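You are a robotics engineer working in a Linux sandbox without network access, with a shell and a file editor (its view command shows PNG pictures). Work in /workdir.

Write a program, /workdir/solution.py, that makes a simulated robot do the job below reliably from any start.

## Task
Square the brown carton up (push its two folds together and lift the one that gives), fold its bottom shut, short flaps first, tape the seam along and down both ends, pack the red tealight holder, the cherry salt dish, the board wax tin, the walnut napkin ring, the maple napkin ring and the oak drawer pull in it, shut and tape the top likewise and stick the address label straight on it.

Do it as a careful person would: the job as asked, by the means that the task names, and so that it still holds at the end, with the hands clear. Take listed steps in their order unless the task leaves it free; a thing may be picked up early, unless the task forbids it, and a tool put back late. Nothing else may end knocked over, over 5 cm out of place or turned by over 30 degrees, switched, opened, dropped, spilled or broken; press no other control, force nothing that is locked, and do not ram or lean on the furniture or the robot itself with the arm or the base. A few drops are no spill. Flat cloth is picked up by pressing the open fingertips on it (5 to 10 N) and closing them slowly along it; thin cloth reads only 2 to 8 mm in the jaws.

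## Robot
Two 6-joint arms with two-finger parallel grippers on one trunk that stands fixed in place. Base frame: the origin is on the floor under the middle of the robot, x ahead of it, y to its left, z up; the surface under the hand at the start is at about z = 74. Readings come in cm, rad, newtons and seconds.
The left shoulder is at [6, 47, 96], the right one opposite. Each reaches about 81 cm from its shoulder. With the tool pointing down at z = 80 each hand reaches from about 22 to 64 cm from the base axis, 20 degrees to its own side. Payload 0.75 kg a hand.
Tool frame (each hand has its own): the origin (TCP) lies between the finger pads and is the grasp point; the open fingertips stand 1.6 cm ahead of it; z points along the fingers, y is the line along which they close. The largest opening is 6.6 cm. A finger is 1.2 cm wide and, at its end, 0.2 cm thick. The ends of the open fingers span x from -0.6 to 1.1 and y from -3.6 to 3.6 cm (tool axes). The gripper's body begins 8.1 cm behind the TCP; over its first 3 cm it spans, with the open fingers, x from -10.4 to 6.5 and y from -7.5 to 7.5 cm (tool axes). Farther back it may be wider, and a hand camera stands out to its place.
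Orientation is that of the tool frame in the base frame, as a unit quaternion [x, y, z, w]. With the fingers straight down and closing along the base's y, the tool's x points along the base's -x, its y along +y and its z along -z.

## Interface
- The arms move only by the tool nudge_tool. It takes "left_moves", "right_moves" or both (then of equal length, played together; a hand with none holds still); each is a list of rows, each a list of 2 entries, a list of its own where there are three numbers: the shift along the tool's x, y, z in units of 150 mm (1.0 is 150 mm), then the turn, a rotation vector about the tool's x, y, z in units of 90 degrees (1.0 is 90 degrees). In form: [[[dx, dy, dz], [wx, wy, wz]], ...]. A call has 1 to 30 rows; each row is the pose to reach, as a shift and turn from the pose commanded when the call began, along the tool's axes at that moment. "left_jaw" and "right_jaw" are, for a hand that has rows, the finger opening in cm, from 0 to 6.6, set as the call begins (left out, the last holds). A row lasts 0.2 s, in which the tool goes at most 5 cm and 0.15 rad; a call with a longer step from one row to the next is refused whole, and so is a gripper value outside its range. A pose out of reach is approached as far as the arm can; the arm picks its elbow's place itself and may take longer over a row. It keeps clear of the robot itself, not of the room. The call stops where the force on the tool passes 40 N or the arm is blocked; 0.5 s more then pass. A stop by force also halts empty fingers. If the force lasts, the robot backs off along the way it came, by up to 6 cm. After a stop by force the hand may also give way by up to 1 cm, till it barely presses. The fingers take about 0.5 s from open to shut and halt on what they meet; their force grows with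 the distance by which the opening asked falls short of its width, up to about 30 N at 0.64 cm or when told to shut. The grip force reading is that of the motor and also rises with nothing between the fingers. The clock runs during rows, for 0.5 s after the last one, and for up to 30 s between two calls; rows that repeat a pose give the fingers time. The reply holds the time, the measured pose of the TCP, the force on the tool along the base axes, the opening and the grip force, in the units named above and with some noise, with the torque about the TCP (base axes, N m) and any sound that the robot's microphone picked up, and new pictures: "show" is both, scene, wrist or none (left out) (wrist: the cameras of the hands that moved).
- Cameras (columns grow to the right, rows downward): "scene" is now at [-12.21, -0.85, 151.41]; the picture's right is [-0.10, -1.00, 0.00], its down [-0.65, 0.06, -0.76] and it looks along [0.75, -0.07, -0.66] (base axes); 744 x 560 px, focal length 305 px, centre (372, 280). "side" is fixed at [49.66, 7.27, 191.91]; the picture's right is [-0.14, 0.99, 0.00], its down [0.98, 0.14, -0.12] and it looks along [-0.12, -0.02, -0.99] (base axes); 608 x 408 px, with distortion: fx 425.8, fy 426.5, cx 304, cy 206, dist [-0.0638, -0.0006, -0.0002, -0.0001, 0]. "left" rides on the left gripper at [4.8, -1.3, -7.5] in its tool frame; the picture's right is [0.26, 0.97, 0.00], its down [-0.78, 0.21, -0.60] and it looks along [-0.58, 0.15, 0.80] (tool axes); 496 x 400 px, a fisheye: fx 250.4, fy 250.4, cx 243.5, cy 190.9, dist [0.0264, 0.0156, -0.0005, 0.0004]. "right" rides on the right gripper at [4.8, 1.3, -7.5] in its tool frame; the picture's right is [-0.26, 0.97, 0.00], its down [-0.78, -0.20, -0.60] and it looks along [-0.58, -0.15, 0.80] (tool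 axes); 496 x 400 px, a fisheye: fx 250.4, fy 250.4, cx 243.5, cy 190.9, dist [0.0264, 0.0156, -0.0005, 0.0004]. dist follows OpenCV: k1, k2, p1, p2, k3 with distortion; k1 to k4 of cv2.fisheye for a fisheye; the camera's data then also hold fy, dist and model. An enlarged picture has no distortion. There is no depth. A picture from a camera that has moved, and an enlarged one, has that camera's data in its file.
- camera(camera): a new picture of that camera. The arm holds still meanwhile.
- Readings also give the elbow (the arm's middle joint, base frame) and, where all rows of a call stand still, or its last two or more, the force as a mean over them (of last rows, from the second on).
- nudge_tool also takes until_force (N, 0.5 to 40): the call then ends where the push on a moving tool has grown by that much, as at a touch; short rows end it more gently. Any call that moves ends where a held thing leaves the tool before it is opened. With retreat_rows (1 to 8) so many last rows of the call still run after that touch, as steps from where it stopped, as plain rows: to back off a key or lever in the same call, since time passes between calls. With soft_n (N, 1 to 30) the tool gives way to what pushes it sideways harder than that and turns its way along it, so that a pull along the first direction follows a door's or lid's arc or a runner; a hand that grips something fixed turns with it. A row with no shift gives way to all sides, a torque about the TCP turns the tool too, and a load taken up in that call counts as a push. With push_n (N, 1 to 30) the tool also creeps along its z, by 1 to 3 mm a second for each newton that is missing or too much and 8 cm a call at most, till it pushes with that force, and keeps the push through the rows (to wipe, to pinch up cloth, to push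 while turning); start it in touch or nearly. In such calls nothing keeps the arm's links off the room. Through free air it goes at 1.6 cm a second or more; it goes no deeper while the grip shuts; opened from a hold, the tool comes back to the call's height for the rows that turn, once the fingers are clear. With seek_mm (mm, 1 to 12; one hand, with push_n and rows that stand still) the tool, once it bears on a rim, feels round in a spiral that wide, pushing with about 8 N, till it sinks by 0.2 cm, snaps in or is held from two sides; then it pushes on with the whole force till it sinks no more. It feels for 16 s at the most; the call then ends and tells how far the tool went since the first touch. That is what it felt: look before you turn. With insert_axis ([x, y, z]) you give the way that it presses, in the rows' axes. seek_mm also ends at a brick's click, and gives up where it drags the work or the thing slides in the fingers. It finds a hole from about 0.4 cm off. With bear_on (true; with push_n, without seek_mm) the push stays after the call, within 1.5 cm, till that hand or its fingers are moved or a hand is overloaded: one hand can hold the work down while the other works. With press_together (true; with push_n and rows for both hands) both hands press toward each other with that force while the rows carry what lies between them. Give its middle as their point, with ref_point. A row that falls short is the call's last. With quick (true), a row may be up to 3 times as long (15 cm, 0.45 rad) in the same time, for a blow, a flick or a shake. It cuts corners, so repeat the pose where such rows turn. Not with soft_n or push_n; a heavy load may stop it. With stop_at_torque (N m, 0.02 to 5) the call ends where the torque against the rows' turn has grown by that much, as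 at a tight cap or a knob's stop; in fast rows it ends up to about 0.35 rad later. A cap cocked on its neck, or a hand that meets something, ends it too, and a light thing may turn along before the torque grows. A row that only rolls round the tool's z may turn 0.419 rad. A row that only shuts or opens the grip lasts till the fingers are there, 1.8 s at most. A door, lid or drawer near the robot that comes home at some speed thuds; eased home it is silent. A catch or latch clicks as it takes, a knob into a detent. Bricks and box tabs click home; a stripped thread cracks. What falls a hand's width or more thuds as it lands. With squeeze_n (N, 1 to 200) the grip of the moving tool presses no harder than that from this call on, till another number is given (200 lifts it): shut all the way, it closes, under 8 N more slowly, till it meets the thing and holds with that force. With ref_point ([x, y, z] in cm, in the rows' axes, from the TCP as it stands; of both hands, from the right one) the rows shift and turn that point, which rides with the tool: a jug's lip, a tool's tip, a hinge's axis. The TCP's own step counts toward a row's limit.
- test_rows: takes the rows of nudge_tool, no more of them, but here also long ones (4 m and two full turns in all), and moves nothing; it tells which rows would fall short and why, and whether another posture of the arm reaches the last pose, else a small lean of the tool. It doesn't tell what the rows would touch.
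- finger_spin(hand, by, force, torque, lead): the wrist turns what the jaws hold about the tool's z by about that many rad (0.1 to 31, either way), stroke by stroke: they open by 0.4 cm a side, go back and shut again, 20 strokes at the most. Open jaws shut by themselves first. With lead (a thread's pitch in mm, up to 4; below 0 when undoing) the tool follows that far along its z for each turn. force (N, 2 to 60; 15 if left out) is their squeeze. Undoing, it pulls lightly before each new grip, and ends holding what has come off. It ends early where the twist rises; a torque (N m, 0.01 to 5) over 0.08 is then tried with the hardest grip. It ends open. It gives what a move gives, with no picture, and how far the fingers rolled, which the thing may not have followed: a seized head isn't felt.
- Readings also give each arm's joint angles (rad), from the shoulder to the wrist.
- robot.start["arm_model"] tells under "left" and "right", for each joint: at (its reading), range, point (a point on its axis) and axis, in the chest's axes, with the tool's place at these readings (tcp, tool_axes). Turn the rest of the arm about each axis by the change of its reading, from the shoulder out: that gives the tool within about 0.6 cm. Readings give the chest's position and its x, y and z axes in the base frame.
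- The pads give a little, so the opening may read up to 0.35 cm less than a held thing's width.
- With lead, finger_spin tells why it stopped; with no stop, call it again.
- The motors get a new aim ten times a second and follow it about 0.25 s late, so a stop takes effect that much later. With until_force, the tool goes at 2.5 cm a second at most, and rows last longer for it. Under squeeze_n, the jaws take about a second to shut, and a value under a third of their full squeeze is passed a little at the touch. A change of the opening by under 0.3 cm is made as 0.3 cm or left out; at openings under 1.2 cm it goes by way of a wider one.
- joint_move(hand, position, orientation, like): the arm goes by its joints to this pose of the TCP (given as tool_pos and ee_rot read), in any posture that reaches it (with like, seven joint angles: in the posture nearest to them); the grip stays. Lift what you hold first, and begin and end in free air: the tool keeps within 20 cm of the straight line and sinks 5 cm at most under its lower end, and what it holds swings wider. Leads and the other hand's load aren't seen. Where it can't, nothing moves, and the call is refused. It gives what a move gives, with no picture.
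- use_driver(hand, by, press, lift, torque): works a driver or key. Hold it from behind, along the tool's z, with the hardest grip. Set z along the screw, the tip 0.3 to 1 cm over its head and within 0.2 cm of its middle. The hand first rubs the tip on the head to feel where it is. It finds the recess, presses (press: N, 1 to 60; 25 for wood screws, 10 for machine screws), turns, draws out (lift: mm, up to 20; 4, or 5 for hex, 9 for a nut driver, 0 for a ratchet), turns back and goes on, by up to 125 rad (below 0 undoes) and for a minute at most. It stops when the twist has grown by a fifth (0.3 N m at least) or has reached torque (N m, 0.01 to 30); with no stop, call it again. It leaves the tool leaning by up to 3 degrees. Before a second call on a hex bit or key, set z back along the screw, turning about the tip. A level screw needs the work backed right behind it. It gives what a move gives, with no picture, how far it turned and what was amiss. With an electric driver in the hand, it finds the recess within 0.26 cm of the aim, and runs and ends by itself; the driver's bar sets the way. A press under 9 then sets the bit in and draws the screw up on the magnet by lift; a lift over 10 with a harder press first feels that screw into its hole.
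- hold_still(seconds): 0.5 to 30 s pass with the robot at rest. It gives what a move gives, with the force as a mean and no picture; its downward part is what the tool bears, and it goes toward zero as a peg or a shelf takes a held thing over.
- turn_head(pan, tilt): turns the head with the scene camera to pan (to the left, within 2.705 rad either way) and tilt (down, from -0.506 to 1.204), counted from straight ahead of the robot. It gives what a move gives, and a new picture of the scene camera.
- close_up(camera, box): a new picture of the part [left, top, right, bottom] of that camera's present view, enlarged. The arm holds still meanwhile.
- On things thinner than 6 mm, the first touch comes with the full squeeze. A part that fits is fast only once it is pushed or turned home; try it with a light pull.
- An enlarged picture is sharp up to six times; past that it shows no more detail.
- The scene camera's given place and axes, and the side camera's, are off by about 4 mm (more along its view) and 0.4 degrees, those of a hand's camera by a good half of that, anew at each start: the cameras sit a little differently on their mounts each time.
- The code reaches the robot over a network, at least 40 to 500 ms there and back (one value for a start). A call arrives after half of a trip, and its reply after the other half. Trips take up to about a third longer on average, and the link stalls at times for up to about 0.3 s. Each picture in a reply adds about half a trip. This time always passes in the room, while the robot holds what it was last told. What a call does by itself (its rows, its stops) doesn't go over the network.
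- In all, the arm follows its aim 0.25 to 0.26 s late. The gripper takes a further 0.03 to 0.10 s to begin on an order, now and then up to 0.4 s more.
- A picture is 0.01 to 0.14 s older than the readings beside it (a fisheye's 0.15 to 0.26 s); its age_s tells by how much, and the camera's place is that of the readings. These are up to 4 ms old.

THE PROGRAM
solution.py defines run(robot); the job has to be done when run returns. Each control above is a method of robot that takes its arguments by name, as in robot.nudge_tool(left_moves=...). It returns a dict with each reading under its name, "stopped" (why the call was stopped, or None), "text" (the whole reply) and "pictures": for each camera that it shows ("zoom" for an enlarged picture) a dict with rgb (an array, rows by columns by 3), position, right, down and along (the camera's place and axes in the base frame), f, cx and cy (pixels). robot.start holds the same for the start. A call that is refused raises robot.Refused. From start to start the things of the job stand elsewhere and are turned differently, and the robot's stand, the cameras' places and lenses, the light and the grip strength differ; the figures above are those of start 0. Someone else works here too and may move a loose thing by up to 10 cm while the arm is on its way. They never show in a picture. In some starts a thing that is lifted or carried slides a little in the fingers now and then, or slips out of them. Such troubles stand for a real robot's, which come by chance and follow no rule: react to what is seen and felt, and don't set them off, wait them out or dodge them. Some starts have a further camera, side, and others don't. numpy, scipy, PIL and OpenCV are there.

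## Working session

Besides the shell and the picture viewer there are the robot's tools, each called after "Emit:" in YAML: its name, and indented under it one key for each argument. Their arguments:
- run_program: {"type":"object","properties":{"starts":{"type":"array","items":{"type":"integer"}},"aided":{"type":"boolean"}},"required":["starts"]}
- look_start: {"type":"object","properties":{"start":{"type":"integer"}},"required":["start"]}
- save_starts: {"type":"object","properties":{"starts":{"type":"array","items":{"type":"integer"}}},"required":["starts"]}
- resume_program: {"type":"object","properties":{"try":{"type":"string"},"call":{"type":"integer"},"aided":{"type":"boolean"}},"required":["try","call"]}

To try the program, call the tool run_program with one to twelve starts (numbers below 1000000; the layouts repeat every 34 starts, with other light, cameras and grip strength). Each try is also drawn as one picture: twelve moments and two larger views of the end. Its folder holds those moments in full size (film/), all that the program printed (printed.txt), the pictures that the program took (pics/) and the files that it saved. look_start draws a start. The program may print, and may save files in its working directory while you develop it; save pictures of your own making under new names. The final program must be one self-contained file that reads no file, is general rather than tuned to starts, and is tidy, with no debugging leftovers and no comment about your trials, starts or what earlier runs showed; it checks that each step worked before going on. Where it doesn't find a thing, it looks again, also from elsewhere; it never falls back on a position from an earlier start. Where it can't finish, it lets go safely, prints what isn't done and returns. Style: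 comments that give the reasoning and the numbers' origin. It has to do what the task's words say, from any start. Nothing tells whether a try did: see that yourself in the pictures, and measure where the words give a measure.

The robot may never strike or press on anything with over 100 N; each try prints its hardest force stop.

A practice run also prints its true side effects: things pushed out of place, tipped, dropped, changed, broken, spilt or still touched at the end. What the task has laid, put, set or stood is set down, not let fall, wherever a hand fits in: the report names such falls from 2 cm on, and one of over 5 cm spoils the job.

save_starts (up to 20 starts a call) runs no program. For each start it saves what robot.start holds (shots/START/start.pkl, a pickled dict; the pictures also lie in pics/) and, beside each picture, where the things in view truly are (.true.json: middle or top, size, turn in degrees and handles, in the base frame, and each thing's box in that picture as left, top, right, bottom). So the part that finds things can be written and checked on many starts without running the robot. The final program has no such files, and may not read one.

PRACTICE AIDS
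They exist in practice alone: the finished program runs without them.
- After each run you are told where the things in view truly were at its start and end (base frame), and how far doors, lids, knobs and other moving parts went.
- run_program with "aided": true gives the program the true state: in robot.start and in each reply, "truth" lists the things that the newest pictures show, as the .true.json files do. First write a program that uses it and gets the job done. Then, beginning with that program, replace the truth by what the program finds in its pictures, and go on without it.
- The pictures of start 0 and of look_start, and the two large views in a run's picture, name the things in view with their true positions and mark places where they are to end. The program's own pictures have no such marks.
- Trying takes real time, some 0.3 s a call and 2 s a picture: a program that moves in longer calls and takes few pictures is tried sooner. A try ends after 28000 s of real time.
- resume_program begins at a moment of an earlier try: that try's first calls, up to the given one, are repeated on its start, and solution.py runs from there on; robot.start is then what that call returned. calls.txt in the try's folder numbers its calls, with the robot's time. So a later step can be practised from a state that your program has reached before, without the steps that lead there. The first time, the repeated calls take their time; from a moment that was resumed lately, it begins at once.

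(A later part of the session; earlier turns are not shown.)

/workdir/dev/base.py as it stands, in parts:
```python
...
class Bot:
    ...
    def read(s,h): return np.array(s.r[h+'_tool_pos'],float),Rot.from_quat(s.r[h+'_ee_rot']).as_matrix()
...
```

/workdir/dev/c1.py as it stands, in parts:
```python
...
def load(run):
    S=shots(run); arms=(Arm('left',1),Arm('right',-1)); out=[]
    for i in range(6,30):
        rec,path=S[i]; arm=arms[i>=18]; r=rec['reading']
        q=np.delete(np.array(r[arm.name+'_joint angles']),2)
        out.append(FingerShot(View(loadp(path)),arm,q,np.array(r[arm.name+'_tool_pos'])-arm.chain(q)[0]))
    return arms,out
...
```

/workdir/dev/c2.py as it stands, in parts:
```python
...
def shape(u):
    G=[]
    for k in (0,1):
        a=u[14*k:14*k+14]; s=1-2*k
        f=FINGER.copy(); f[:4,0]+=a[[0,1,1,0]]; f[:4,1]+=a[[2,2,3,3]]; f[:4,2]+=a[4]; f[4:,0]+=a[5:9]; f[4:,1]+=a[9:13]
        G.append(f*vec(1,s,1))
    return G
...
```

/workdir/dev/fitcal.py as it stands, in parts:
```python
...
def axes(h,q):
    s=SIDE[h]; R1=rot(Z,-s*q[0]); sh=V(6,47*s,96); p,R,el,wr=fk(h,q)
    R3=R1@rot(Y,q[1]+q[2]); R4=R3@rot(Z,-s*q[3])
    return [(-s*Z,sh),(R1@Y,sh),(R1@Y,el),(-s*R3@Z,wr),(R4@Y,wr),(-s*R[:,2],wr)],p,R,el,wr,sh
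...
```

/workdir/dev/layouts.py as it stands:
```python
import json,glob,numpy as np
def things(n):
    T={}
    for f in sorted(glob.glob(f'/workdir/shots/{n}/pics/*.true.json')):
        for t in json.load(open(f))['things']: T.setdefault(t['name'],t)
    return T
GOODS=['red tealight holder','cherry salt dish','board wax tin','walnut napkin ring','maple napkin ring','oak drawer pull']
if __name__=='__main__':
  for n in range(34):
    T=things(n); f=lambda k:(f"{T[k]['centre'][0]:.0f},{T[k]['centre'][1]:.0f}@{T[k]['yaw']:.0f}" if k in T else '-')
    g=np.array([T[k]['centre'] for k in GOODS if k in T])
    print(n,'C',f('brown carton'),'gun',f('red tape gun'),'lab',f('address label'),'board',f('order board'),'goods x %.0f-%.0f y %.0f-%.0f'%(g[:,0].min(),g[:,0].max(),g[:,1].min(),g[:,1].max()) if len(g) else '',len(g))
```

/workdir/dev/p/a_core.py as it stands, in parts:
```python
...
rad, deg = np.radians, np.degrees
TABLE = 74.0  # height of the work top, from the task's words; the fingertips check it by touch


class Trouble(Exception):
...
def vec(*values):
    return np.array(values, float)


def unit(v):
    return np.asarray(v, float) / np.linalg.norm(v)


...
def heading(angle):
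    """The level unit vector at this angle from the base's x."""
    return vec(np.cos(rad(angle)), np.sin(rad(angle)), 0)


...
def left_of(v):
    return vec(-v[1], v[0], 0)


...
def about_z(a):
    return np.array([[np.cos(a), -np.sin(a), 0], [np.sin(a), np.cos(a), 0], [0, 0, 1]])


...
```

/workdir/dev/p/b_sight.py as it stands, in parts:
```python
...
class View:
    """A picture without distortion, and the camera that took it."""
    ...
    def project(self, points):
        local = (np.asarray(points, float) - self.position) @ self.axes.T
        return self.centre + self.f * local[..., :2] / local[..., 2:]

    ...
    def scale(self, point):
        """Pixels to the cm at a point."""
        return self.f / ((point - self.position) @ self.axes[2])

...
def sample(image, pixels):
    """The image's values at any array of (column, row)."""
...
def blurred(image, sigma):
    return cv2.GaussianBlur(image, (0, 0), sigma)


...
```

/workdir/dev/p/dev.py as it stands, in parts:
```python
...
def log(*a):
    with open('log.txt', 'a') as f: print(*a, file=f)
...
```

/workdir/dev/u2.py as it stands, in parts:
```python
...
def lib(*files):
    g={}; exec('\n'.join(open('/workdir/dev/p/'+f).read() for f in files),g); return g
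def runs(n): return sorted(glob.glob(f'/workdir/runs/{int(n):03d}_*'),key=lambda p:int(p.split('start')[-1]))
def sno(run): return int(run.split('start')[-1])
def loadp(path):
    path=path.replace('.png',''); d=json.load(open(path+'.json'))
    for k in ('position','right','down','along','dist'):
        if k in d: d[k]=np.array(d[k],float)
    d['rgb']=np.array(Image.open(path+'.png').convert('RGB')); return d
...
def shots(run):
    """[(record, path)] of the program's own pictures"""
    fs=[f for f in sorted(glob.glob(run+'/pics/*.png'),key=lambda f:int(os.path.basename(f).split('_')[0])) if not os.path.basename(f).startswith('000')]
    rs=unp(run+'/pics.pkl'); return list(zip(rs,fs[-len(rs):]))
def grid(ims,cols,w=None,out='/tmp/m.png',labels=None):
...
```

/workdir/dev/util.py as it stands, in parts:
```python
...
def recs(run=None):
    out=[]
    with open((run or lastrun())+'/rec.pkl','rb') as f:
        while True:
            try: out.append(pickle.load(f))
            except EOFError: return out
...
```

View /tmp/m.png

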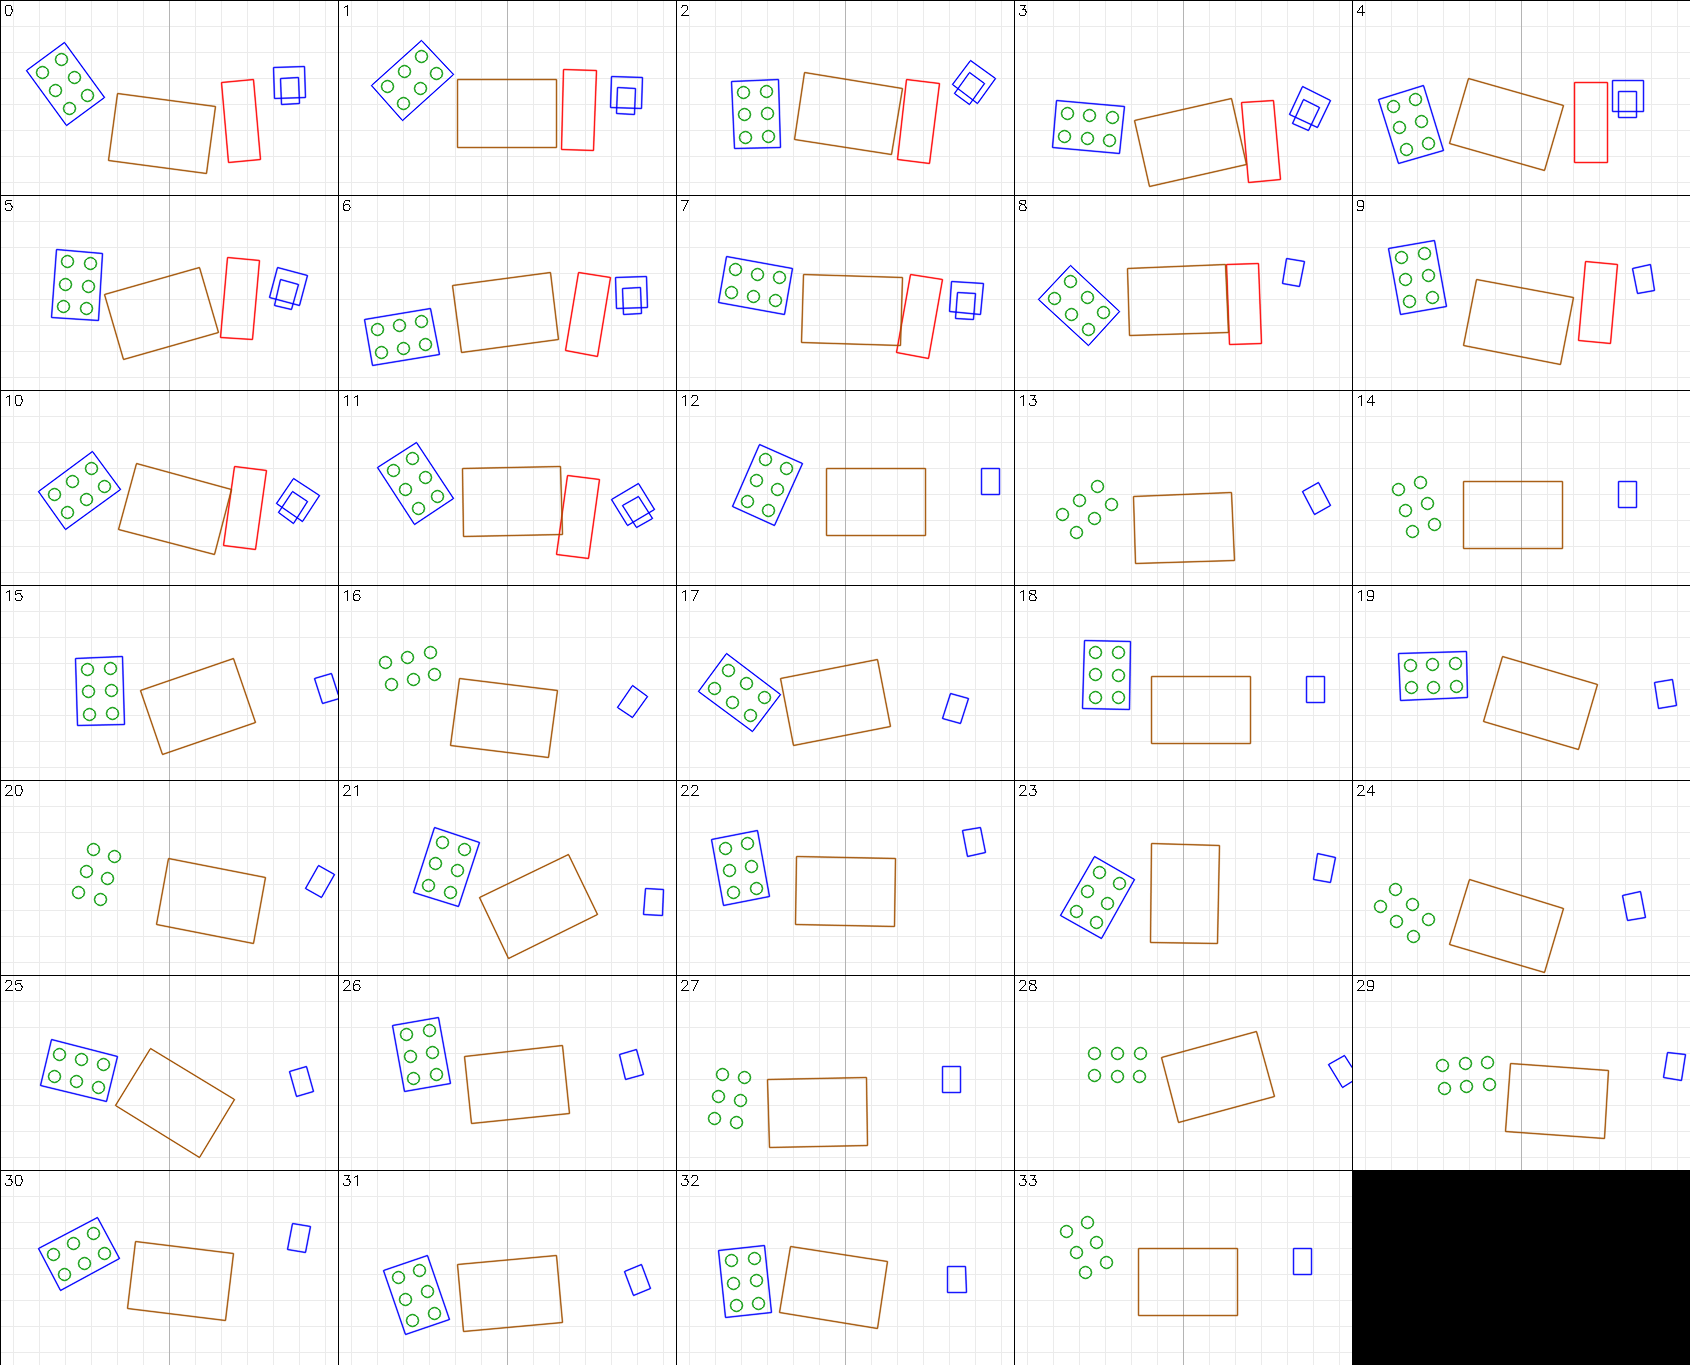

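```bash
cd /workdir/dev; cat lib3.py; cat gen.py | head -40
```

```text
# gun frame: origin roller centre, axes a (handle->head), d (belly), w (plate side)
th=np.linspace(0,2*np.pi,24,endpoint=False)
GUN_HULL=np.vstack([np.c_[1.22*np.cos(th),1.22*np.sin(th),0*th+w] for w in (-2.5,2.6)]+[np.c_[-11.4+5.25*np.cos(th),-5.9+5.25*np.sin(th),0*th+w] for w in (-2.4,2.4)]+[[(0.3,0.6,2.9),(0.3,-0.6,2.9),(-17.5,-1.5,2.9),(-17.5,-8,2.9),(-10,-8,2.9),(-29,-3.4,1.7)]])
def gun_true(b):
    g=b.seen['red tape gun']; C=V(*g['centre']); H=V(*g['handles'][0]); u=unit(C-H)
    w=np.cross(u,b.pose('right')[1][:,1]); w=unit(w)
    a=rot(w,rad(10.25))@u; d=np.cross(w,a)
    return C+14*a+5.1*d,np.column_stack([a,d,w])
def recal(b,tag='',use=True):
    p,R=b.pose('right'); r,G=gun_true(b); T=R.T@(r-p); Gt=R.T@G
    log(f'  {tag} TCP in gun frame',-Gt.T@T,'slant %.0f'%deg(np.arcsin(Gt[2,0])),'yaw %.0f'%deg(np.arcsin(Gt[1,0])),'w',b.r['right_gripper_width'],'M',b.r['right_moment'])
    if use and np.linalg.norm(T-b.T)<12: b.T=T; b.Gt=Gt
def gtool(b,c,G):
    R=G@b.Gt.T; return (c-R@b.T,R)
def gframe(p,e):
    p=rad(p); a=e*np.cos(p)-Z*np.sin(p); d=-e*np.sin(p)-Z*np.cos(p); return np.column_stack([a,d,np.cross(a,d)])
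def gp(b,c,p,e): return gtool(b,c,gframe(p,e))
def grab_gun(b,be=30,ahead=3.8,z=76.3):
    g=b.seen['red tape gun']; ya=rad(g['yaw']); a=V(np.cos(ya),np.sin(ya),0); d=np.cross(a,Z)
    H=V(*g['handles'][0]); be=rad(be); Rg=frame(a*np.sin(be)-Z*np.cos(be),d)
    P=H+ahead*a; P[2]=z
    b.jmove('right',P+26*Z,Rg)
    b.move(right=[(P+8*Z,Rg)],right_jaw=5)
    b.move(right=[(P,Rg)],step=2); b.shot(None)
    b.jaw('right',0,n=6); b.st('gripped','r')
    if b.r['right_gripper_width']<1.5: raise SystemExit
    p0,R0=b.pose('right'); G0=np.column_stack([a,d,-Z]); r0=V(*g['centre'])+14*a+5.1*d
    b.Gt=R0.T@G0; b.T=R0.T@(r0-p0); recal(b,'grip',False)
    b.load['right']=[(-0.42*9.81*Z,b.T+b.Gt@V(-12.5,-5,0.5))]
    G1=gframe(65,a); w=rotvec(G1@G0.T); way=[]
    for t in np.linspace(0,1,11)[1:]:
        G=Rot.from_rotvec(w*t).as_matrix()@G0; c=r0.copy(); c[2]=74-(GUN_HULL@G[2]).min()+np.interp(t,[0,0.2,0.5,1],[0,0.6,0.8,8]); way.append(gtool(b,c,G))
    b.gun_way=[(p0,R0)]+way
    for k in (2,5,10):
        b.move(right=way[{2:0,5:2,10:5}[k]:k],step=1.5,turn=0.07); recal(b,f'up {k}',k==10)
    return c
def gst(b,tag,hands='lr'):
    r,G=gun_true(b); a=G[:,0]; cc,e2,n2=upb(b); r=r-cc; p,R=b.pose('right'); v=p+R@b.T-cc
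    b.st(f'{tag} rigid {v@e2:.1f},{v[2]:.1f} roller {r@e2:.1f},{r@n2:.1f},{r[2]:.1f} p {deg(np.arctan2(-a[2],a@e2)):.0f} lean {deg(np.arcsin(a@n2)):.0f}',hands,tr='bB fB')
def upb(b):
    c=b.seen['brown carton']; a=rad(c['yaw']); e=V(np.cos(a),np.sin(a),0)
    if e[0]<0: e=-e
    n=np.cross(Z,e)
    return V(*c['centre'])+8.2*n+5.2*Z,e,n
def hold2(b,c,e,n,at=-6.5):
    t=rad(40); RH=frame(-Z*np.cos(t)+e*np.sin(t),n)
    b.jmove('left',tip(c+at*e+14*Z+6*n,RH)[0],RH)
    b.move(left=tip(c+at*e+8*Z,RH),left_jaw=6.6); b.st('above','l',tr='bB fB')
    b.move(left=tip(c+at*e+0.0*Z,RH),step=1); b.st('hold','l',tr='bB fB')
    return RH
def put_gun(b):
    way=b.gun_way[::-1]
    b.move(right=way[0],step=2)
    b.move(right=way,step=1.5,turn=0.07); b.load['right']=[]
    b.jaw('right',5,n=4); p,R=b.cmd['right']; b.move(right=[(p+10*Z,R),(p+28*Z,R)]); b.st('gun back','r')
import sys; sys.path.insert(0,'/workdir/dev/p')
from a_core import *
CAM=vec(-13,0,150)
def hull(arm,q):
    p,R,el,wr,_=arm.chain(q)
    S=[(p+R@vec(x,y,-8.7),2.6) for x in (-1,1) for y in np.linspace(-6.5,6.5,6)]+[(p+R@vec(x,0,-10.5),2.8) for x in(-4,-7,-10)]+[(p+R@vec(5.3,0,-8.4),1.8)]
    S+=[(p+R@vec(0,0,z),4.2) for z in(-12,-15,-18,-20)]+[(el+(wr-el)*t,3.8) for t in np.linspace(0,1,9)]+[(arm.shoulder+(el-arm.shoulder)*t,4.5) for t in np.linspace(0,1,7)]
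    return S
def clear(arm,q,P):
    d=unit(CAM-P); return min(np.linalg.norm((c-P)-d*max(0,(c-P)@d))-r for c,r in hull(arm,q))
def pose(arm,row):
    x,y,z,lx,ly,yaw=row; s=arm.side
    return tip_at(vec(x,s*y,z),frame_zy(leaning((X,lx),(s*Y,ly)),heading(90+s*yaw)))[:2]
def obs(arm,q,par):
    arm.calibrate(par[:11]); p,R=arm.true_pose(q); o=[]
    for s in(1,-1):
        d=spin(par[11:14])@(p+R@vec(0,3.4*s,1.6)-CAM-par[14:17]); a=unit(vec(.7,0,-.72)); o+=[d@Y/(d@a)*80,d@np.cross(a,Y)/(d@a)*80]
    return np.array(o)
def jac(f,n=17):
    z=np.zeros(n); f0=f(z); return np.array([(f(z+1e-5*np.eye(n)[i])-f0)/1e-5 for i in range(n)]).T
if __name__=='__main__':
    rng=np.random.default_rng(0); arm=Arm('left',1); C=[]
    while len(C)<500:
        row=(rng.integers(24,46),rng.integers(-14,42),rng.choice([86,88,96,102]),rng.integers(-7,8)*5,rng.integers(-7,8)*5,rng.integers(-6,7)*10)
        if -13+(row[0]+13)*76/(150-row[2])>62 or row[1]*76/(150-row[2])>46: continue
        arm.calibrate(np.zeros(11)); p,R=pose(arm,row)
        if R[2,2]>-np.cos(rad(40)): continue
        qs=[q for q in arm.postures(p,R) if abs(q[3])<1.2 and q[4]>0.5 and abs(q[5])<2.4 and q[2]>0.7]
        if not qs: continue
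        q=qs[0]; los=unit(p-CAM); wr=arm.chain(q)[3]
        if wr[0]<20 or abs(los@R[:,2])>0.8 or abs(los@R[:,1])>0.5: continue
        if min(clear(arm,q,p+R@vec(0,3.6*s,z)) for s in(1,-1) for z in(1.6,-1.4))<0.7: continue
        C.append((tuple(int(v) for v in row),q,jac(lambda par:obs(arm,q,par))))
    sig=np.r_[rad([1,.7,.7,3,3,3]),.8,.8,.4,rad([.3,.3]),rad([.4]*3),.4,.4,.4]
    # prediction targets
    T=[]
    for row in [(35,10,76,0,30,0),(35,0,86,0,0,0),(45,45,77,0,0,0),(60,35,77,0,0,40),(35,8,82,0,80,0),(40,-3,95,-20,20,60),(45,50,82,-65,0,0)]:
        arm.calibrate(np.zeros(11)); q=arm.posture(*pose(arm,row),like=arm.NATURAL)
        def f(par):
            arm.calibrate(par[:11]); p,R=arm.true_pose(q); return spin(par[11:14])@(p+R@TIP-CAM-par[14:17])
```

```bash
cd /workdir/dev; python3 -c "
from u2 import *
R=runs(70); grid([shots(R[i])[2][1] for i in (3,7,8,10)],2)"
```

```text
(no output)
```

View /tmp/m.png

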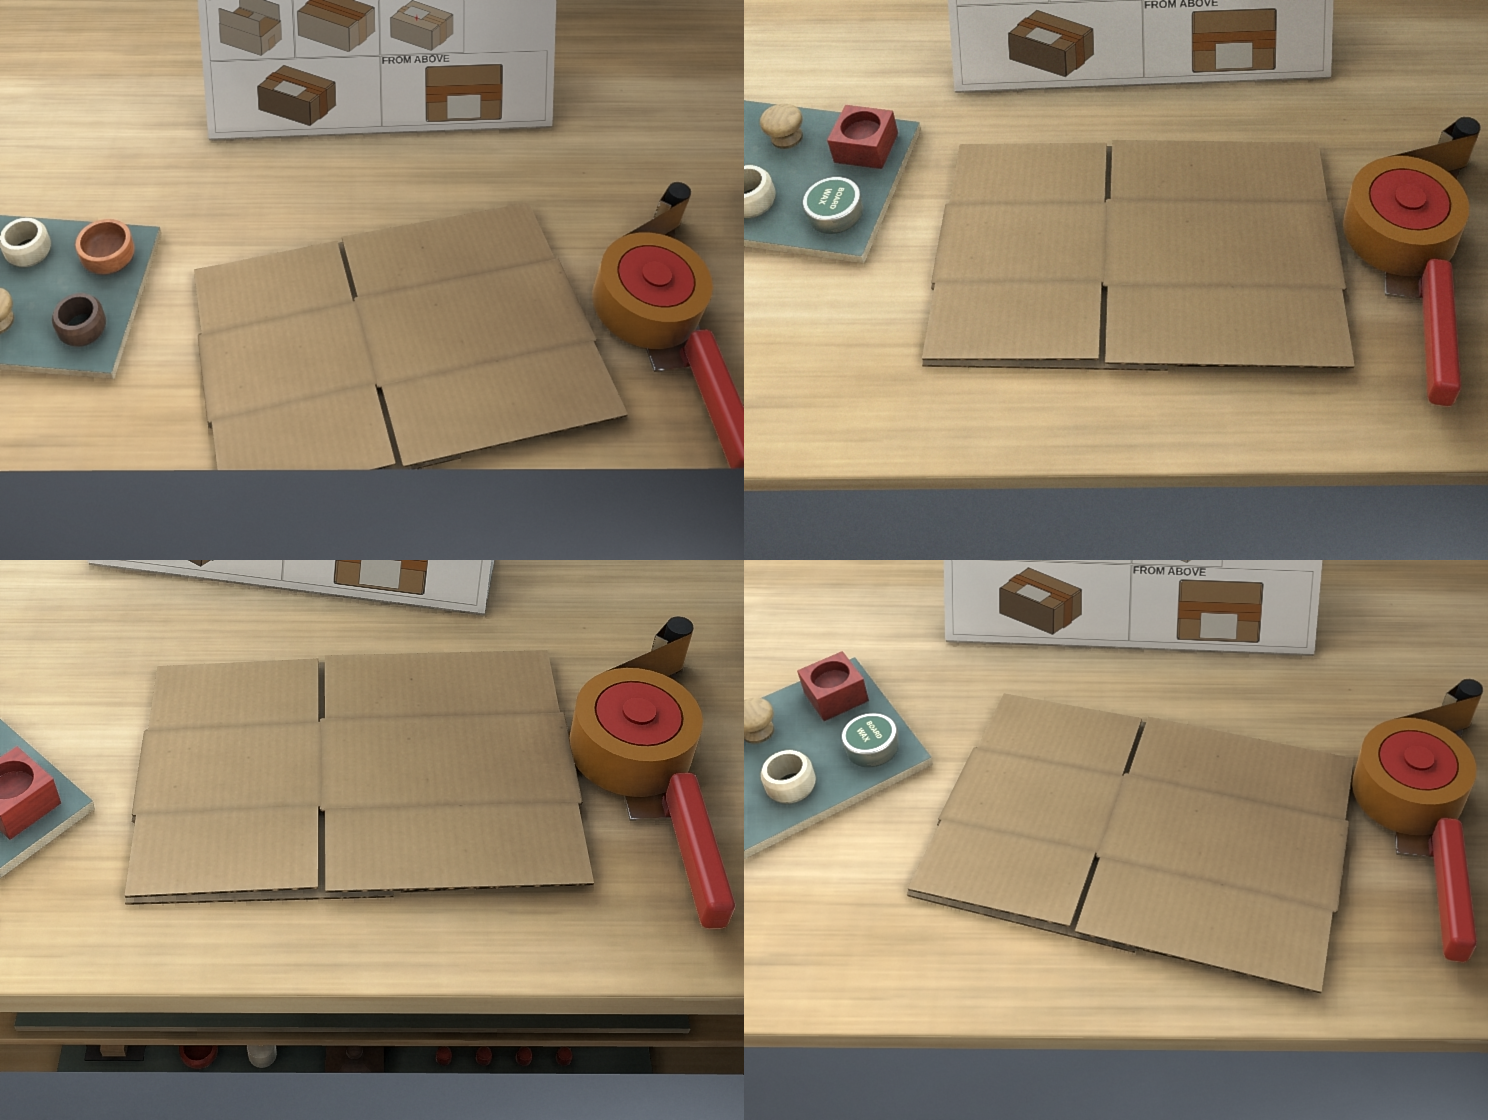

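```bash
cd /workdir/dev; python3 - <<'E'
from u2 import *
import util
for run,n in (('059_start27',200),('066_start27',350),('033_start27',0),('058_start27',0)):
    rs=util.recs('../runs/'+run); T=rs[-1 if n else 0]['truth']
    c=T['brown carton']; print(run,c)
    C=np.array(c['centre']); a=np.radians(c['yaw']); e=np.array([np.cos(a),np.sin(a),0]); M=np.array([e,np.cross([0,0,1],e),[0,0,1]])
    if n:
      for k,t in sorted(T.items()):
        if 'pivot' in t: print('  ',k[13:],M@(t['centre']-C),M@(t['pivot']-C),[M@(h-C) for h in t.get('handles',[])],t['now'])
E
```

```text
059_start27 {'name': 'brown carton', 'centre': [31.3, -7.1, 79.2], 'size': [22.0, 10.1, 0.4], 'yaw': 150.0, 'tilt': 90, 'foot_top_z': [74.2, 84.3]}
   back bottom flap [  0.07 -12.32  -5.  ] [  0.09 -16.35  -5.  ] [array([ 3.64, -9.1 , -5.  ])] 90.1
   back top flap [  0.14 -19.44   7.8 ] [  0.09 -16.35   5.1 ] [array([  0.1 , -21.77,  10.  ])] -47.6
   back wall [  0.09 -16.35   0.  ] [ 11.05 -16.14   0.  ] [] 89.9
   front bottom flap [ 0.07 -4.12 -5.  ] [ 0.  0. -5.] [array([-3.5 , -7.33, -5.  ])] 90.1
   front top flap [-0.04  2.87  7.9 ] [0.  0.  5.1] [array([-0.05,  5.28, 10.1 ])] -46.8
   left bottom flap [-7.12 -8.27 -4.6 ] [-11.15  -8.29  -4.6 ] [array([ -3.78, -10.85,  -4.7 ])] 89.8
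   left top flap [-11.15  -8.29   8.8 ] [-11.15  -8.29   4.7 ] [array([-11.15,  -8.29,  12.  ])] 0.1
   left wall [-11.15  -8.29   0.  ] [-10.89 -16.33   0.  ] [] 90.1
   right bottom flap [ 7.12 -8.13 -4.6 ] [11.29 -8.15 -4.6 ] [array([ 3.92, -5.59, -4.7 ])] 89.8
   right top flap [11.29 -8.15  8.8 ] [11.29 -8.15  4.7 ] [array([11.29, -8.15, 12.  ])] -0.0
   right wall [11.2 -8.2  0. ] [11.03 -0.1   0.  ] [] 90.1
066_start27 {'name': 'brown carton', 'centre': [31.1, -7.2, 79.2], 'size': [22.0, 10.1, 0.4], 'yaw': 149.0, 'tilt': 90, 'foot_top_z': [74.2, 84.3]}
   back bottom flap [  0.01 -12.24  -5.  ] [  0.01 -16.33  -5.  ] [array([ 3.57, -9.05, -5.  ])] 90.0
   back top flap [  0.01 -12.24   5.1 ] [  0.01 -16.33   5.1 ] [array([-0.06, -9.02,  5.1 ])] 90.3
   back wall [  0.01 -16.33   0.  ] [ 10.99 -16.15   0.  ] [] 90.0
   front bottom flap [-0.05 -4.   -5.  ] [ 0.  0. -5.] [array([-3.56, -7.27, -5.  ])] 90.0
   front top flap [-0.05 -4.    5.1 ] [0.  0.  5.1] [array([ 0.02, -7.22,  5.1 ])] 90.2
   left bottom flap [-7.13 -8.13 -4.7 ] [-11.21  -8.14  -4.6 ] [array([ -3.92, -10.76,  -4.7 ])] 89.7
   left top flap [-7.13 -8.13  4.7 ] [-11.21  -8.14   4.7 ] [array([-3.85, -8.15,  4.7 ])] 90.0
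   left wall [-11.21  -8.14   0.  ] [-11.09 -16.11   0.  ] [] 90.0
   right bottom flap [ 7.09 -8.11 -4.7 ] [11.17 -8.1  -4.6 ] [array([ 3.93, -5.57, -4.7 ])] 89.7
   right top flap [ 7.09 -8.11  4.7 ] [11.17 -8.1   4.7 ] [array([ 3.86, -8.18,  4.7 ])] 90.0
   right wall [11.17 -8.1   0.  ] [11.04 -0.13  0.  ] [] 90.0
033_start27 {'name': 'brown carton', 'centre': [38.7, 7.4, 74.2], 'size': [22.0, 10.1, 0.4], 'yaw': -93.0, 'tilt': 0, 'foot_top_z': [74.0, 74.3]}
058_start27 {'name': 'brown carton', 'centre': [35.5, -10.2, 87.1], 'size': [22.0, 10.1, 0.4], 'yaw': -22.0, 'tilt': 90, 'foot_top_z': [82.1, 92.2]}
```

```bash
cd /workdir/dev; cat lib4.py e21.py lib5.py
```

```text
GOODS={'red tealight holder':(5.2,3.4),'cherry salt dish':(5.6,3.0),'board wax tin':(5.5,2.3),'walnut napkin ring':(4.7,3.0),'maple napkin ring':(4.7,3.0),'oak drawer pull':(4.2,3.5)}
def upr(b):
    """upright carton: top centre, e, n"""
    c=b.seen['brown carton']; a=rad(c['yaw']); u=V(np.cos(a),np.sin(a),0); e=u if u[0]>0 else -u
    return V(*c['centre'])-8.2*np.cross(Z,u)+5.2*Z,e,np.cross(Z,e)
def dirn(psi): e=V(np.cos(rad(psi)),np.sin(rad(psi)),0); return e,np.cross(Z,e)
def sides(m,psi,tilt,roll,gap):
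    e,n=dirn(psi)
    return [tip(m+s*n*(8.4+gap),rot(e,s*rad(tilt))@rot(n,-rad(roll))@frame_zx(-s*n,-Z)) for s in (1,-1)]
def both(b,*P,F=0,**kw):
    H=[sides(*p) for p in P]; n=dirn(P[-1][1])[1]
    b.move(left=[h[0] for h in H],right=[h[1] for h in H],press={'left':[(F*n,V(0,0,1.6))],'right':[(-F*n,V(0,0,1.6))]},**kw)
def azim(e): return float(deg(np.arctan2(e[1],e[0])))
T_T='lT rT bT fT'
def pusher(toward,ang,block): return frame_zx(-(Z+np.tan(rad(ang))*unit(toward)),-unit(block))
def open_long(b,c,e,n,T=T_T):
    def S(sg,i,h,l): return tip(c+sg*n*(8.2-i)+Z*h,pusher(sg*n,l,n if sg>0 else 0.6*e-n))
    def go(P,**kw): b.move(left=[S(1,*p) for p in P],right=[S(-1,*p) for p in P],**kw)
    L,R=S(1,1,12,15),S(-1,1,12,15)
    b.jmove('left',L[0]+4*n+3*Z,L[1],like=V(0.8,0.5,1,0,1.5,0)); b.jmove('right',R[0]-4*n+3*Z,R[1],like=V(0.8,0.5,1,0,1.5,0))
    go([(2.5,10,12),(2.5,6.3,12)],left_jaw=0,right_jaw=0); b.st('pre',tr=T)
    for p in [(-2,6.3,10),(-5,4.5,10),(-6.5,2,10),(-6.5,0.3,10)]: go([p],step=1.2); b.st(f'{p}',tr=T)
    b.take(b.rb.hold_still(seconds=3))
    go([(-5,4,10),(-3,9,10),(-6,13,15)],step=2); b.st('open',tr=T)
def slot_tool(side,tau,sig,e):
    n=np.cross(Z,e); return rot(e,rad(sig))@rot(n,rad(tau*side))@frame_zx(-Z,-side*e)
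def pack_one(b,name,se,sn,shot=None):
    w,hh=GOODS[name]; g=b.seen[name]; P=V(*g['centre']); P[2]=75.2+1.9
    side=-1 if se>3 else 1; tau=18 if abs(se)>3 else -12; sig=18*np.sign(sn)
    c,e,n=upr(b); Rs=slot_tool(side,tau,sig,e); S=c+se*e+sn*n; S[2]=74.7+1.9+0.45*w*abs(np.sin(rad(sig)))+0.1
    at=lambda P,R:(P-0.7*R[:,2],R)
    qs=min(ik('left',*at(S+10*Z,Rs)),key=lambda q:abs(q[3]))
    others=[V(*b.seen[k]['centre']) for k in GOODS if k!=name]; best=None
    for yaw in (g['yaw']+np.arange(4)*90 if 'teal' in name else np.arange(0,360,10)):
        R=slot_tool(side,tau,0,dirn(yaw)[0])
        q=[[q for q in ik('left',*at(P+z*Z,R)) if abs(q[3])<2 and abs(q[5])<2.85] for z in (0,15)]
        if not all(q): continue
        room=min(np.linalg.norm((o-P-s*4.2*R[:,1])[:2]) for o in others for s in (1,-1))
        cost=abs(q[1][0][5]-qs[5])*0.2-min(room,5.5)
        if best is None or cost<best[0]: best=(cost,R,room)
    R=best[1]
    b.move(left=b.arc('left',*at(P+15*Z,R)),left_jaw=6.6,step=5,turn=0.14)
    b.move(left=[at(P+4*Z,R),at(P,R)],step=2)
    b.jaw('left',0,n=6,squeeze_n=20); wd=b.r['left_gripper_width']
    b.move(left=[at(P+19*Z,R)],step=3)
    top=c+0.6*se*e+0.5*sn*n; top[2]=95.5; Rt=slot_tool(side,tau*0.5,-8,e)
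    b.move(left=b.arc('left',*at(top,Rt)),step=5,turn=0.14)
    b.move(left=[at(S+9*Z,Rs),at(S+2*Z,Rs)],step=2); b.move(left=at(S,Rs),step=1); b.st(f'{name} w={wd} room {best[2]:.1f} '+str(b.seen[name]['centre']),'l',tr='none')
    if shot: b.shot(shot,'scene',b.bx)
    b.jaw('left',min(6.6,wd+0.8),n=4)
    b.move(left=[at(S+9*Z,Rs),at(top,Rt)],step=2)
    b.shot(None); c,e,n=upr(b)
    log('   ',' '.join('%s(%.1f,%.1f,%.1f)t%d'%(k.split()[-2][:4],d@e,d@n,d[2]+c[2]-74,b.seen[k]['tilt']) for k in GOODS for d in [V(*b.seen[k]['centre'])-c] if np.linalg.norm(d)<15),c,azim(e))
def run(robot):
    cal27(); b=Bot(robot); b.restore(58,99); b.heard=[]
    b.shot(None); b.shot('goods','scene',boxat(b.sc,V(42,44,76),16)); b.shot(None); b.bx=boxat(b.sc,V(36,1,82),20)
    c,e,n=upr(b); psi=azim(e); m=c-1.8*Z; log(c,psi)
    both(b,(m+10*Z,psi,10,0,3),(m,psi,10,0,3),(m,psi,10,0,0),step=2); both(b,(m,psi,10,0,0),F=10,hold=1)
    m2=V(36,1,m[2]); both(b,(m+1*Z,psi,10,0,0),(m2+1*Z,-30,10,0,0),(m2-0.1*Z,-30,10,0,0),F=10,step=1)
    both(b,(m2,-30,10,0,0),(m2,-30,10,0,3),(m2+18*Z,-30,10,0,6),step=2); b.st('moved',tr='none')
    b.fake('brown carton',centre=list(V(36,1,79.2)-8.2*dirn(-30)[1]),yaw=150); b.shot(None); c,e,n=upr(b)
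    open_long(b,c,e,n); b.move(right=b.arc('right',V(34,-27,105),DOWN)); b.shot('g0','scene',b.bx)
    for i,(k,se,sn) in enumerate([('cherry salt dish',-6,2.9),('red tealight holder',0,2.9),('board wax tin',6,2.9),('walnut napkin ring',-6,-2.9),('oak drawer pull',0,-2.9),('maple napkin ring',6,-2.9)]):
        pack_one(b,k,se,sn,f'g{i+1}')
    b.move(left=b.arc('left',V(34,27,105),DOWN)); b.shot('g7','scene',b.bx); b.st('end',tr='all')
PARK={'left':V(30,27,108),'right':V(32,-27,108)}
NAT=V(0.8,0.5,1,0,1.5,0)
def on_flap(al,r,F):
    """(inward, up) of the fingertip on a flap's outer face at angle al, and of the flap's push on it"""
    a=rad(al); out=V(-np.cos(a),np.sin(a)); return r*V(np.sin(a),np.cos(a))+0.35*out,F*out
def short_flaps(b,c,e,n,far=150,wait=4,T=T_T):
    def S(sg,P,F,l):
        R=lean(sg*-n,15,sg*e,l)
        return tip(c+sg*(e*(11.17-P[0])+2.5*n)+Z*(P[1]-0.6),R)+(-sg*e*F[0]+Z*F[1],)
    def go(P,**kw): b.move(left=[S(-1,p,F,ll) for p,F,lr,ll in P],right=[S(1,p,F,lr) for p,F,lr,ll in P],**kw)
    N=V(0,0); L0,R0=S(-1,(-2.8,6.3),N,15),S(1,(-2.8,6.3),N,-10)
    b.jmove('left',L0[0]+10*Z+6*n,L0[1],like=NAT); b.jmove('right',PARK['right'],R0[1],like=NAT)
    b.move(left=(L0[0]+5*Z,L0[1]),right=[(R0[0]-10*n+5*Z,R0[1]),(R0[0]+4*Z,R0[1])],left_jaw=0,right_jaw=0)
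    go([((-2.8,6.3),N,-10,15)]); b.st('pre',tr=T)
    for al,r,F,lr,ll in [(-3,6.3,0,-8,15),(10,6.3,8,-3,15),(35,6.3,7,5,16),(65,6.2,7,12,18),(90,5.6,7,14,18),(115,5,6,9,10),(far-8,4.6,6,3,3),(far+2,4.4,7,0,0)]:
        go([on_flap(al,r,F)+(lr,ll)],step=1); b.st(f'{al}',tr=T)
    b.take(b.rb.hold_still(seconds=wait)); b.st('held',tr=T)
    go([((3.5,-1),N,3,5),((3,5),N,3,10),((3,9),N,-8,15)],step=1.5); b.st('free',tr=T)
    b.move(left=(b.cmd['left'][0]+8*Z+6*n,None),right=(b.cmd['right'][0]+6*Z-10*n,None))
def long_flaps(b,c,e,n,start=0,T=T_T):
    def S(sg,P,F,l):
        return tip(c+sg*n*(8.2-P[0])+Z*(P[1]-0.2),pusher(sg*n,l,n if sg>0 else 0.6*e-n))+(-sg*n*F[0]+Z*F[1],)
    def go(P,**kw): return b.move(left=[S(1,*p) for p in P],right=[S(-1,*p) for p in P],**kw)
    N=V(0,0); P0=on_flap(start,6.5,0)[0]+V(-3.2,0); l0=32
    for h,sg in (('left',1),('right',-1)):
        p,R=S(sg,P0+V(-1,12),N,l0)[:2]; b.jmove(h,p,R,like=NAT)
    go([(P0,N,l0)],left_jaw=0,right_jaw=0); b.st('pre',tr=T)
    for al,r,F in [(start,6.5,0),(start+12,6.5,4),(max(start+30,0),6.5,7),(35,6.5,8),(60,6.5,8),(80,6.3,8),(90,6.3,10)]:
        go([on_flap(al,r,F)+(32,)],step=1); b.st(f'{al}',tr=T)
    b.take(b.rb.hold_still(seconds=5))
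    go([((4.5,4),N,30),((2,8),N,30),((0,14),N,30)],step=1.5); b.st('back',tr=T)
```

```bash
cd /workdir/dev; cat > p/c_things.py <<'E'


# ---------------------------------------------------------------------------------------------
# Finding things by their edges
# ---------------------------------------------------------------------------------------------

class Edges:
    """How well strokes in space agree with the edges in a picture.

    A stroke is a pair of points close together on an edge of a thing. Each pixel holds its edge's
    direction as (cos, sin) of twice the angle, so the lighter side doesn't matter. Its length
    levels off toward 1 above the contrast of wood grain, so one strong edge outweighs nothing.
    """

    GRAIN = 0.002  # squared step of the log colour from pixel to pixel that counts half

    def __init__(self, view):
        self.view = view
        down, right = np.gradient(blurred(np.log(view.rgb + 10), 1.0), axis=(0, 1))
        field = np.dstack([(right ** 2 - down ** 2).sum(axis=2), 2 * (right * down).sum(axis=2)])
        field /= np.linalg.norm(field, axis=2, keepdims=True) + self.GRAIN
        field[[0, -1]] = field[:, [0, -1]] = 0
        self.fields = {0: field}

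    def agreement(self, strokes, blur=0):
        """From -1 to 1 for each stroke; blur, in pixels, lets near misses count."""
        if blur not in self.fields:
            self.fields[blur] = blurred(self.fields[0], blur)
        ends = self.view.project(strokes)
        u, v = np.moveaxis(ends[..., 1, :] - ends[..., 0, :], -1, 0)
        found = sample(self.fields[blur], ends.mean(axis=-2))
        return (found[..., 0] * (v * v - u * u) - found[..., 1] * 2 * u * v) / (u * u + v * v + 1e-9)

    def sweep(self, strokes, shifts, blur):
        """The mean agreement of the strokes at each of many level shifts."""
        middles, ends = strokes.mean(axis=1), self.view.project(strokes)
        u, v = (ends[:, 1] - ends[:, 0]).T
        wanted = np.column_stack([v * v - u * u, -2 * u * v]) / (u * u + v * v + 1e-9)[:, None]
        self.agreement(strokes, blur)
        found = sample(self.fields[blur], self.view.project(middles + shifts[:, None]))
        return np.einsum('sij,ij->s', found, wanted) / len(strokes)


def level_grid(reach_x, reach_y, step):
    xs, ys = (np.arange(-int(r / step), int(r / step) + 1) * step for r in (reach_x, reach_y))
    return np.array([(x, y, 0) for x in xs for y in ys])


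def climb(merit, start, steps, rounds=4):
    """Pattern search: tries each value a step up and down, and halves the steps when none helps."""
    best, steps = np.array(start, float), np.array(steps, float)
    top = merit(best)
    for _ in range(rounds):
        for _ in range(12):
            before = top
            for change in np.diag(steps)[steps > 0]:
                for trial in (best + change, best - change):
                    value = merit(trial)
                    if value > top:
                        best, top = trial, value
                        break
            if top == before:
                break
        steps /= 2
    return best, top


def line(a, b, spacing=1.5):
    """Strokes along a straight edge."""
    a, b = np.asarray(a, float), np.asarray(b, float)
    count = max(1, round(np.linalg.norm(b - a) / spacing))
    shares = (np.arange(count)[:, None] + vec(0.4, 0.6)) / count
    return a + shares[..., None] * (b - a)


def circle(centre, radius, first=0, last=360, count=20):
    """Strokes along a level circle, or the part of it between two headings."""
    angles = rad(first + (last - first) * (np.arange(count)[:, None] + vec(0.4, 0.6)) / count)
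    return centre + radius * np.stack([np.cos(angles), np.sin(angles), 0 * angles], -1)


def placed(points, x, y, yaw):
    """Points of a thing's own frame, with that frame set on the table."""
    return points @ about_z(rad(yaw)).T + vec(x, y, TABLE)


# ---------------------------------------------------------------------------------------------
# The carton
# ---------------------------------------------------------------------------------------------

# The carton's make: inner length and width, the walls' height, the flaps' reach, the card's
# thickness. The short flaps' creases lie one card lower, so that they fold in under the long ones.
LENGTH, WIDTH, HEIGHT, FLAP, CARD = 22.0, 16.0, 10.1, 8.1, 0.35
LONG, SHORT = [0, 2], [1, 3]  # walls and their flaps, counted round the tube


class Carton:
    """The carton's place and shape.

    Its state is x, y, yaw, the angle between a long and a short wall, and how far each flap is
    folded in: four at the tube's upper or far end, then four at its lower or near end. It either
    lies on a long wall, or stands with its tube's middle at a height over the table.
    """

    def __init__(self, state, height=None):
        self.state, self.height = np.array(state, float), height
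        self.fit = 0.0
        x, y, self.yaw, self.corner = self.state[:4]
        self.flaps = self.state[4:8]
        self.e = heading(self.yaw)  # along the long walls
        self.n = left_of(self.e)
        if height is None:
            self.centre = vec(x, y, TABLE + CARD + WIDTH / 2 * np.sin(rad(self.corner)))
            self.axes = np.array([self.e, Z, self.n])
        else:
            self.centre = vec(x, y, TABLE + height)
            self.axes = np.array([self.e, self.n, Z])
        self.top = self.centre + (HEIGHT + CARD) / 2 * Z  # of a standing carton's shut flaps

    def changed(self, entries, values):
        state = self.state.copy()
        state[entries] = values
        return Carton(state, self.height)

    def creases(self):
        """The tube's four inner corners, halfway along it."""
        long, short = LENGTH / 2 * X, WIDTH / 2 * heading(self.corner)
        corners = np.array([-long - short, long - short, long + short, short - long])
        return self.centre + corners @ self.axes

    def panels(self):
        """Corners of the four walls and the eight flaps, in the middle of the card."""
        first = self.creases()
        along = np.roll(first, -1, axis=0) - first
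        way = along / np.linalg.norm(along, axis=1, keepdims=True)
        tube = self.axes[2]
        out = np.cross(way, tube) * np.linalg.det(self.axes)
        first = first + out * CARD / 2
        half = HEIGHT / 2 - CARD * vec(0, 1, 0, 1)[:, None]
        quads = [np.stack([first - half * tube, first + along - half * tube,
                           first + along + half * tube, first + half * tube], 1)]
        for end, angles in ((1, self.state[4:8]), (-1, self.state[8:])):
            angles = rad(angles)[:, None]
            reach = FLAP * (end * tube * np.cos(angles) - out * np.sin(angles))
            a = first + end * half * tube + 0.3 * way  # flaps are cut 0.3 narrower on each side
            b = a + along - 0.6 * way
            quads.append(np.stack([a, b, b + reach, a + reach], 1))
        return np.concatenate(quads)

    def tracing(self, camera):
        """The edges that a camera sees: each stroke's weights of the corners, and its panel."""
        quads = self.panels()
        weights = []
        for index, quad in enumerate(quads):
            if index < 4:
                sides = [1] if index % 2 or self.corner > 15 else []
            else:
                sides = [1, 2, 3] + [0] * int(abs(self.state[index]) > 15)
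            for side in sides:
                a, b = 4 * index + side, 4 * index + (side + 1) % 4
                length = np.linalg.norm(quad[side] - quad[(side + 1) % 4])
                weights.append(line(np.eye(48)[a], np.eye(48)[b], 1.5 * np.sqrt(2) / length))
        weights = np.concatenate(weights)
        points = weights.mean(axis=1) @ quads.reshape(-1, 3)
        rays = camera - points
        rays /= np.linalg.norm(rays, axis=1, keepdims=True)
        seen = points[:, 0] + rays[:, 0] * (DECK_TOP - points[:, 2]) / rays[:, 2] > DECK_FRONT
        for quad in quads:
            basis = np.linalg.inv([quad[1] - quad[0], quad[3] - quad[0],
                                   unit(np.cross(quad[1] - quad[0], quad[3] - quad[0]))])
            local, slope = (points - quad[0]) @ basis, rays @ basis
            distance = -local[:, 2] / (slope[:, 2] + 1e-12)
            hit = local[:, :2] + slope[:, :2] * distance[:, None]
            seen &= ~((distance > 0.25) & np.all((hit > 0) & (hit < 1), axis=1))
        weights = weights[seen]
        return weights, np.argmax(weights[:, 0], axis=1) // 4

    def strokes(self, weights):
        return weights @ self.panels().reshape(-1, 3)

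    def refined(self, edges, entries, steps):
        """The same carton with some entries of its state fitted to a picture."""
        carton = self
        for blur, share in ((3, 1), (1, 0.3)):
            weights = carton.tracing(edges.view.position)[0]

            def merit(values):
                return edges.agreement(self.changed(entries, values).strokes(weights), blur).mean()

            values, _ = climb(merit, carton.state[entries], np.multiply(steps, share), 3)
            carton = self.changed(entries, values)
        carton.fit = edges.agreement(carton.strokes(weights)).mean()
        return carton

    def located(self, edges, reach, turns):
        """The same carton, looked for within reach (x, y) of its place and at these turns."""
        shifts = level_grid(*reach, 1.0)
        blur = round(0.45 * edges.view.scale(self.centre))
        leads = []
        for by in turns:
            turned = self.changed(2, self.yaw + by)
            strokes = turned.strokes(turned.tracing(edges.view.position)[0])
            scores = edges.sweep(strokes[::2], shifts, blur)
            x, y = self.state[:2] + shifts[np.argmax(scores), :2]
            leads.append((scores.max(), x, y, turned.yaw))
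        found = [self.changed([0, 1, 2], lead[1:]).refined(edges, [0, 1, 2], [0.5, 0.5, 1.5])
                 for lead in sorted(leads)[-4:]]
        return max(found, key=lambda carton: carton.fit)


FLAT = [2] + [0] * 8  # the shape of the carton as it comes
E
python3 - <<'E'
s=open('/workdir/dev/p/a_core.py').read()
if 'DECK_TOP' not in s:
    s=s.replace("check it by touch\n","check it by touch\nDECK_FRONT, DECK_TOP = 18.0, 83.0  # the robot's own deck, on which the arms stand\n")
    open('/workdir/dev/p/a_core.py','w').write(s)
E
cat > c3.py <<'E'
from u2 import *
import time
g=lib('a_core.py','b_sight.py','c_things.py'); globals().update(g)
CAM=np.r_[.4,.4,.6,rad([.4,.4,.4])]
def drawst(im,view,strokes,col=(0,255,0)):
    for p in view.project(strokes.mean(axis=1)): cv2.circle(im,tuple(np.round(p*8).astype(int)),8,col,-1,cv2.LINE_AA,3)
def mount(run): return pickle.load(open(f'/tmp/cal{sno(run)}.pkl','rb'))[22:]*CAM
if __name__=='__main__':
    ims=[]
    for run in runs(70):
        rec,path=shots(run)[2]; v=View(loadp(path),mount(run)); t=time.time()
        E=Edges(v); c=Carton([42,0,0]+FLAT).located(E,(16,20),np.arange(-180,180,3))
        T=rec['truth']['brown carton']; tc=vec(*T['centre'])+8*heading(T['yaw'])
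        print(sno(run),f'{time.time()-t:.1f}s fit {c.fit:.2f}',c.state[:3],'err',c.centre[:2]-tc[:2],f'{c.yaw-T["yaw"]:.1f}')
        im=v.rgb.astype(np.uint8).copy(); drawst(im,v,c.strokes(c.tracing(v.position)[0])); ims.append(im)
    grid([ims[i] for i in (3,8)],2)
E
python3 c3.py
```

```text
0 1.2s fit 0.82 [ 38.56   2.88 -97.76] err [-0.12  0.2 ] 0.2
1 1.0s fit 0.79 [ 46.1    0.16 -89.25] err [-0.3   0.26] 0.8
2 1.1s fit 0.75 [ 46.51  -1.29 -98.78] err [ 0.26 -0.09] 0.2
3 1.1s fit 0.68 [ 35.77  -2.79 -77.14] err [0.58 0.11] -0.1Traceback (most recent call last):
  File "/workdir/dev/c3.py", line 13, in <module>
    T=rec['truth']['brown carton']; tc=vec(*T['centre'])+8*heading(T['yaw'])
      ~~~~~~~~~~~~^^^^^^^^^^^^^^^^
KeyError: 'brown carton'
```

```bash
cd /workdir/dev; sed -i "s/T=rec\['truth'\]\['brown carton'\]/T=allthings(sno(run))['brown carton']/; s/^import time/import time; from lay2 import allthings/" c3.py; python3 c3.py; python3 -c "
from u2 import *
R=runs(70); grid([shots(R[i])[k][1] for i in (3,7) for k in (3,4,5)],3,640)"
```

```text
0 0.8s fit 0.82 [ 38.56   2.88 -97.76] err [-0.12  0.2 ] 0.2
1 1.1s fit 0.79 [ 46.1    0.16 -89.25] err [-0.3   0.26] 0.8
2 0.9s fit 0.75 [ 46.51  -1.29 -98.78] err [ 0.26 -0.09] 0.2
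3 1.0s fit 0.68 [ 35.77  -2.79 -77.14] err [0.58 0.11] -0.1
4 0.9s fit 0.80 [  41.94    5.58 -105.75] err [-0.13 -0.03] -0.0
5 1.0s fit 0.80 [ 44.77   2.96 -73.76] err [0.27 0.15] 0.2
6 0.9s fit 0.74 [ 45.06   0.79 -82.39] err [0.3  0.26] 0.1
7 1.1s fit 0.77 [ 45.97  -2.25 -91.39] err [0.24 0.55] 0.3
8 0.9s fit 0.80 [ 49.69   1.71 -88.12] err [ 0.11 -0.29] -0.1
9 1.0s fit 0.80 [  41.49    0.96 -101.36] err [ 0.21 -0.08] -0.4
10 0.9s fit 0.77 [  44.24   -2.75 -105.49] err [ 0.17 -0.28] -0.5
11 0.9s fit 0.71 [ 47.19  -1.66 -89.36] err [0.05 0.34] -0.4
```

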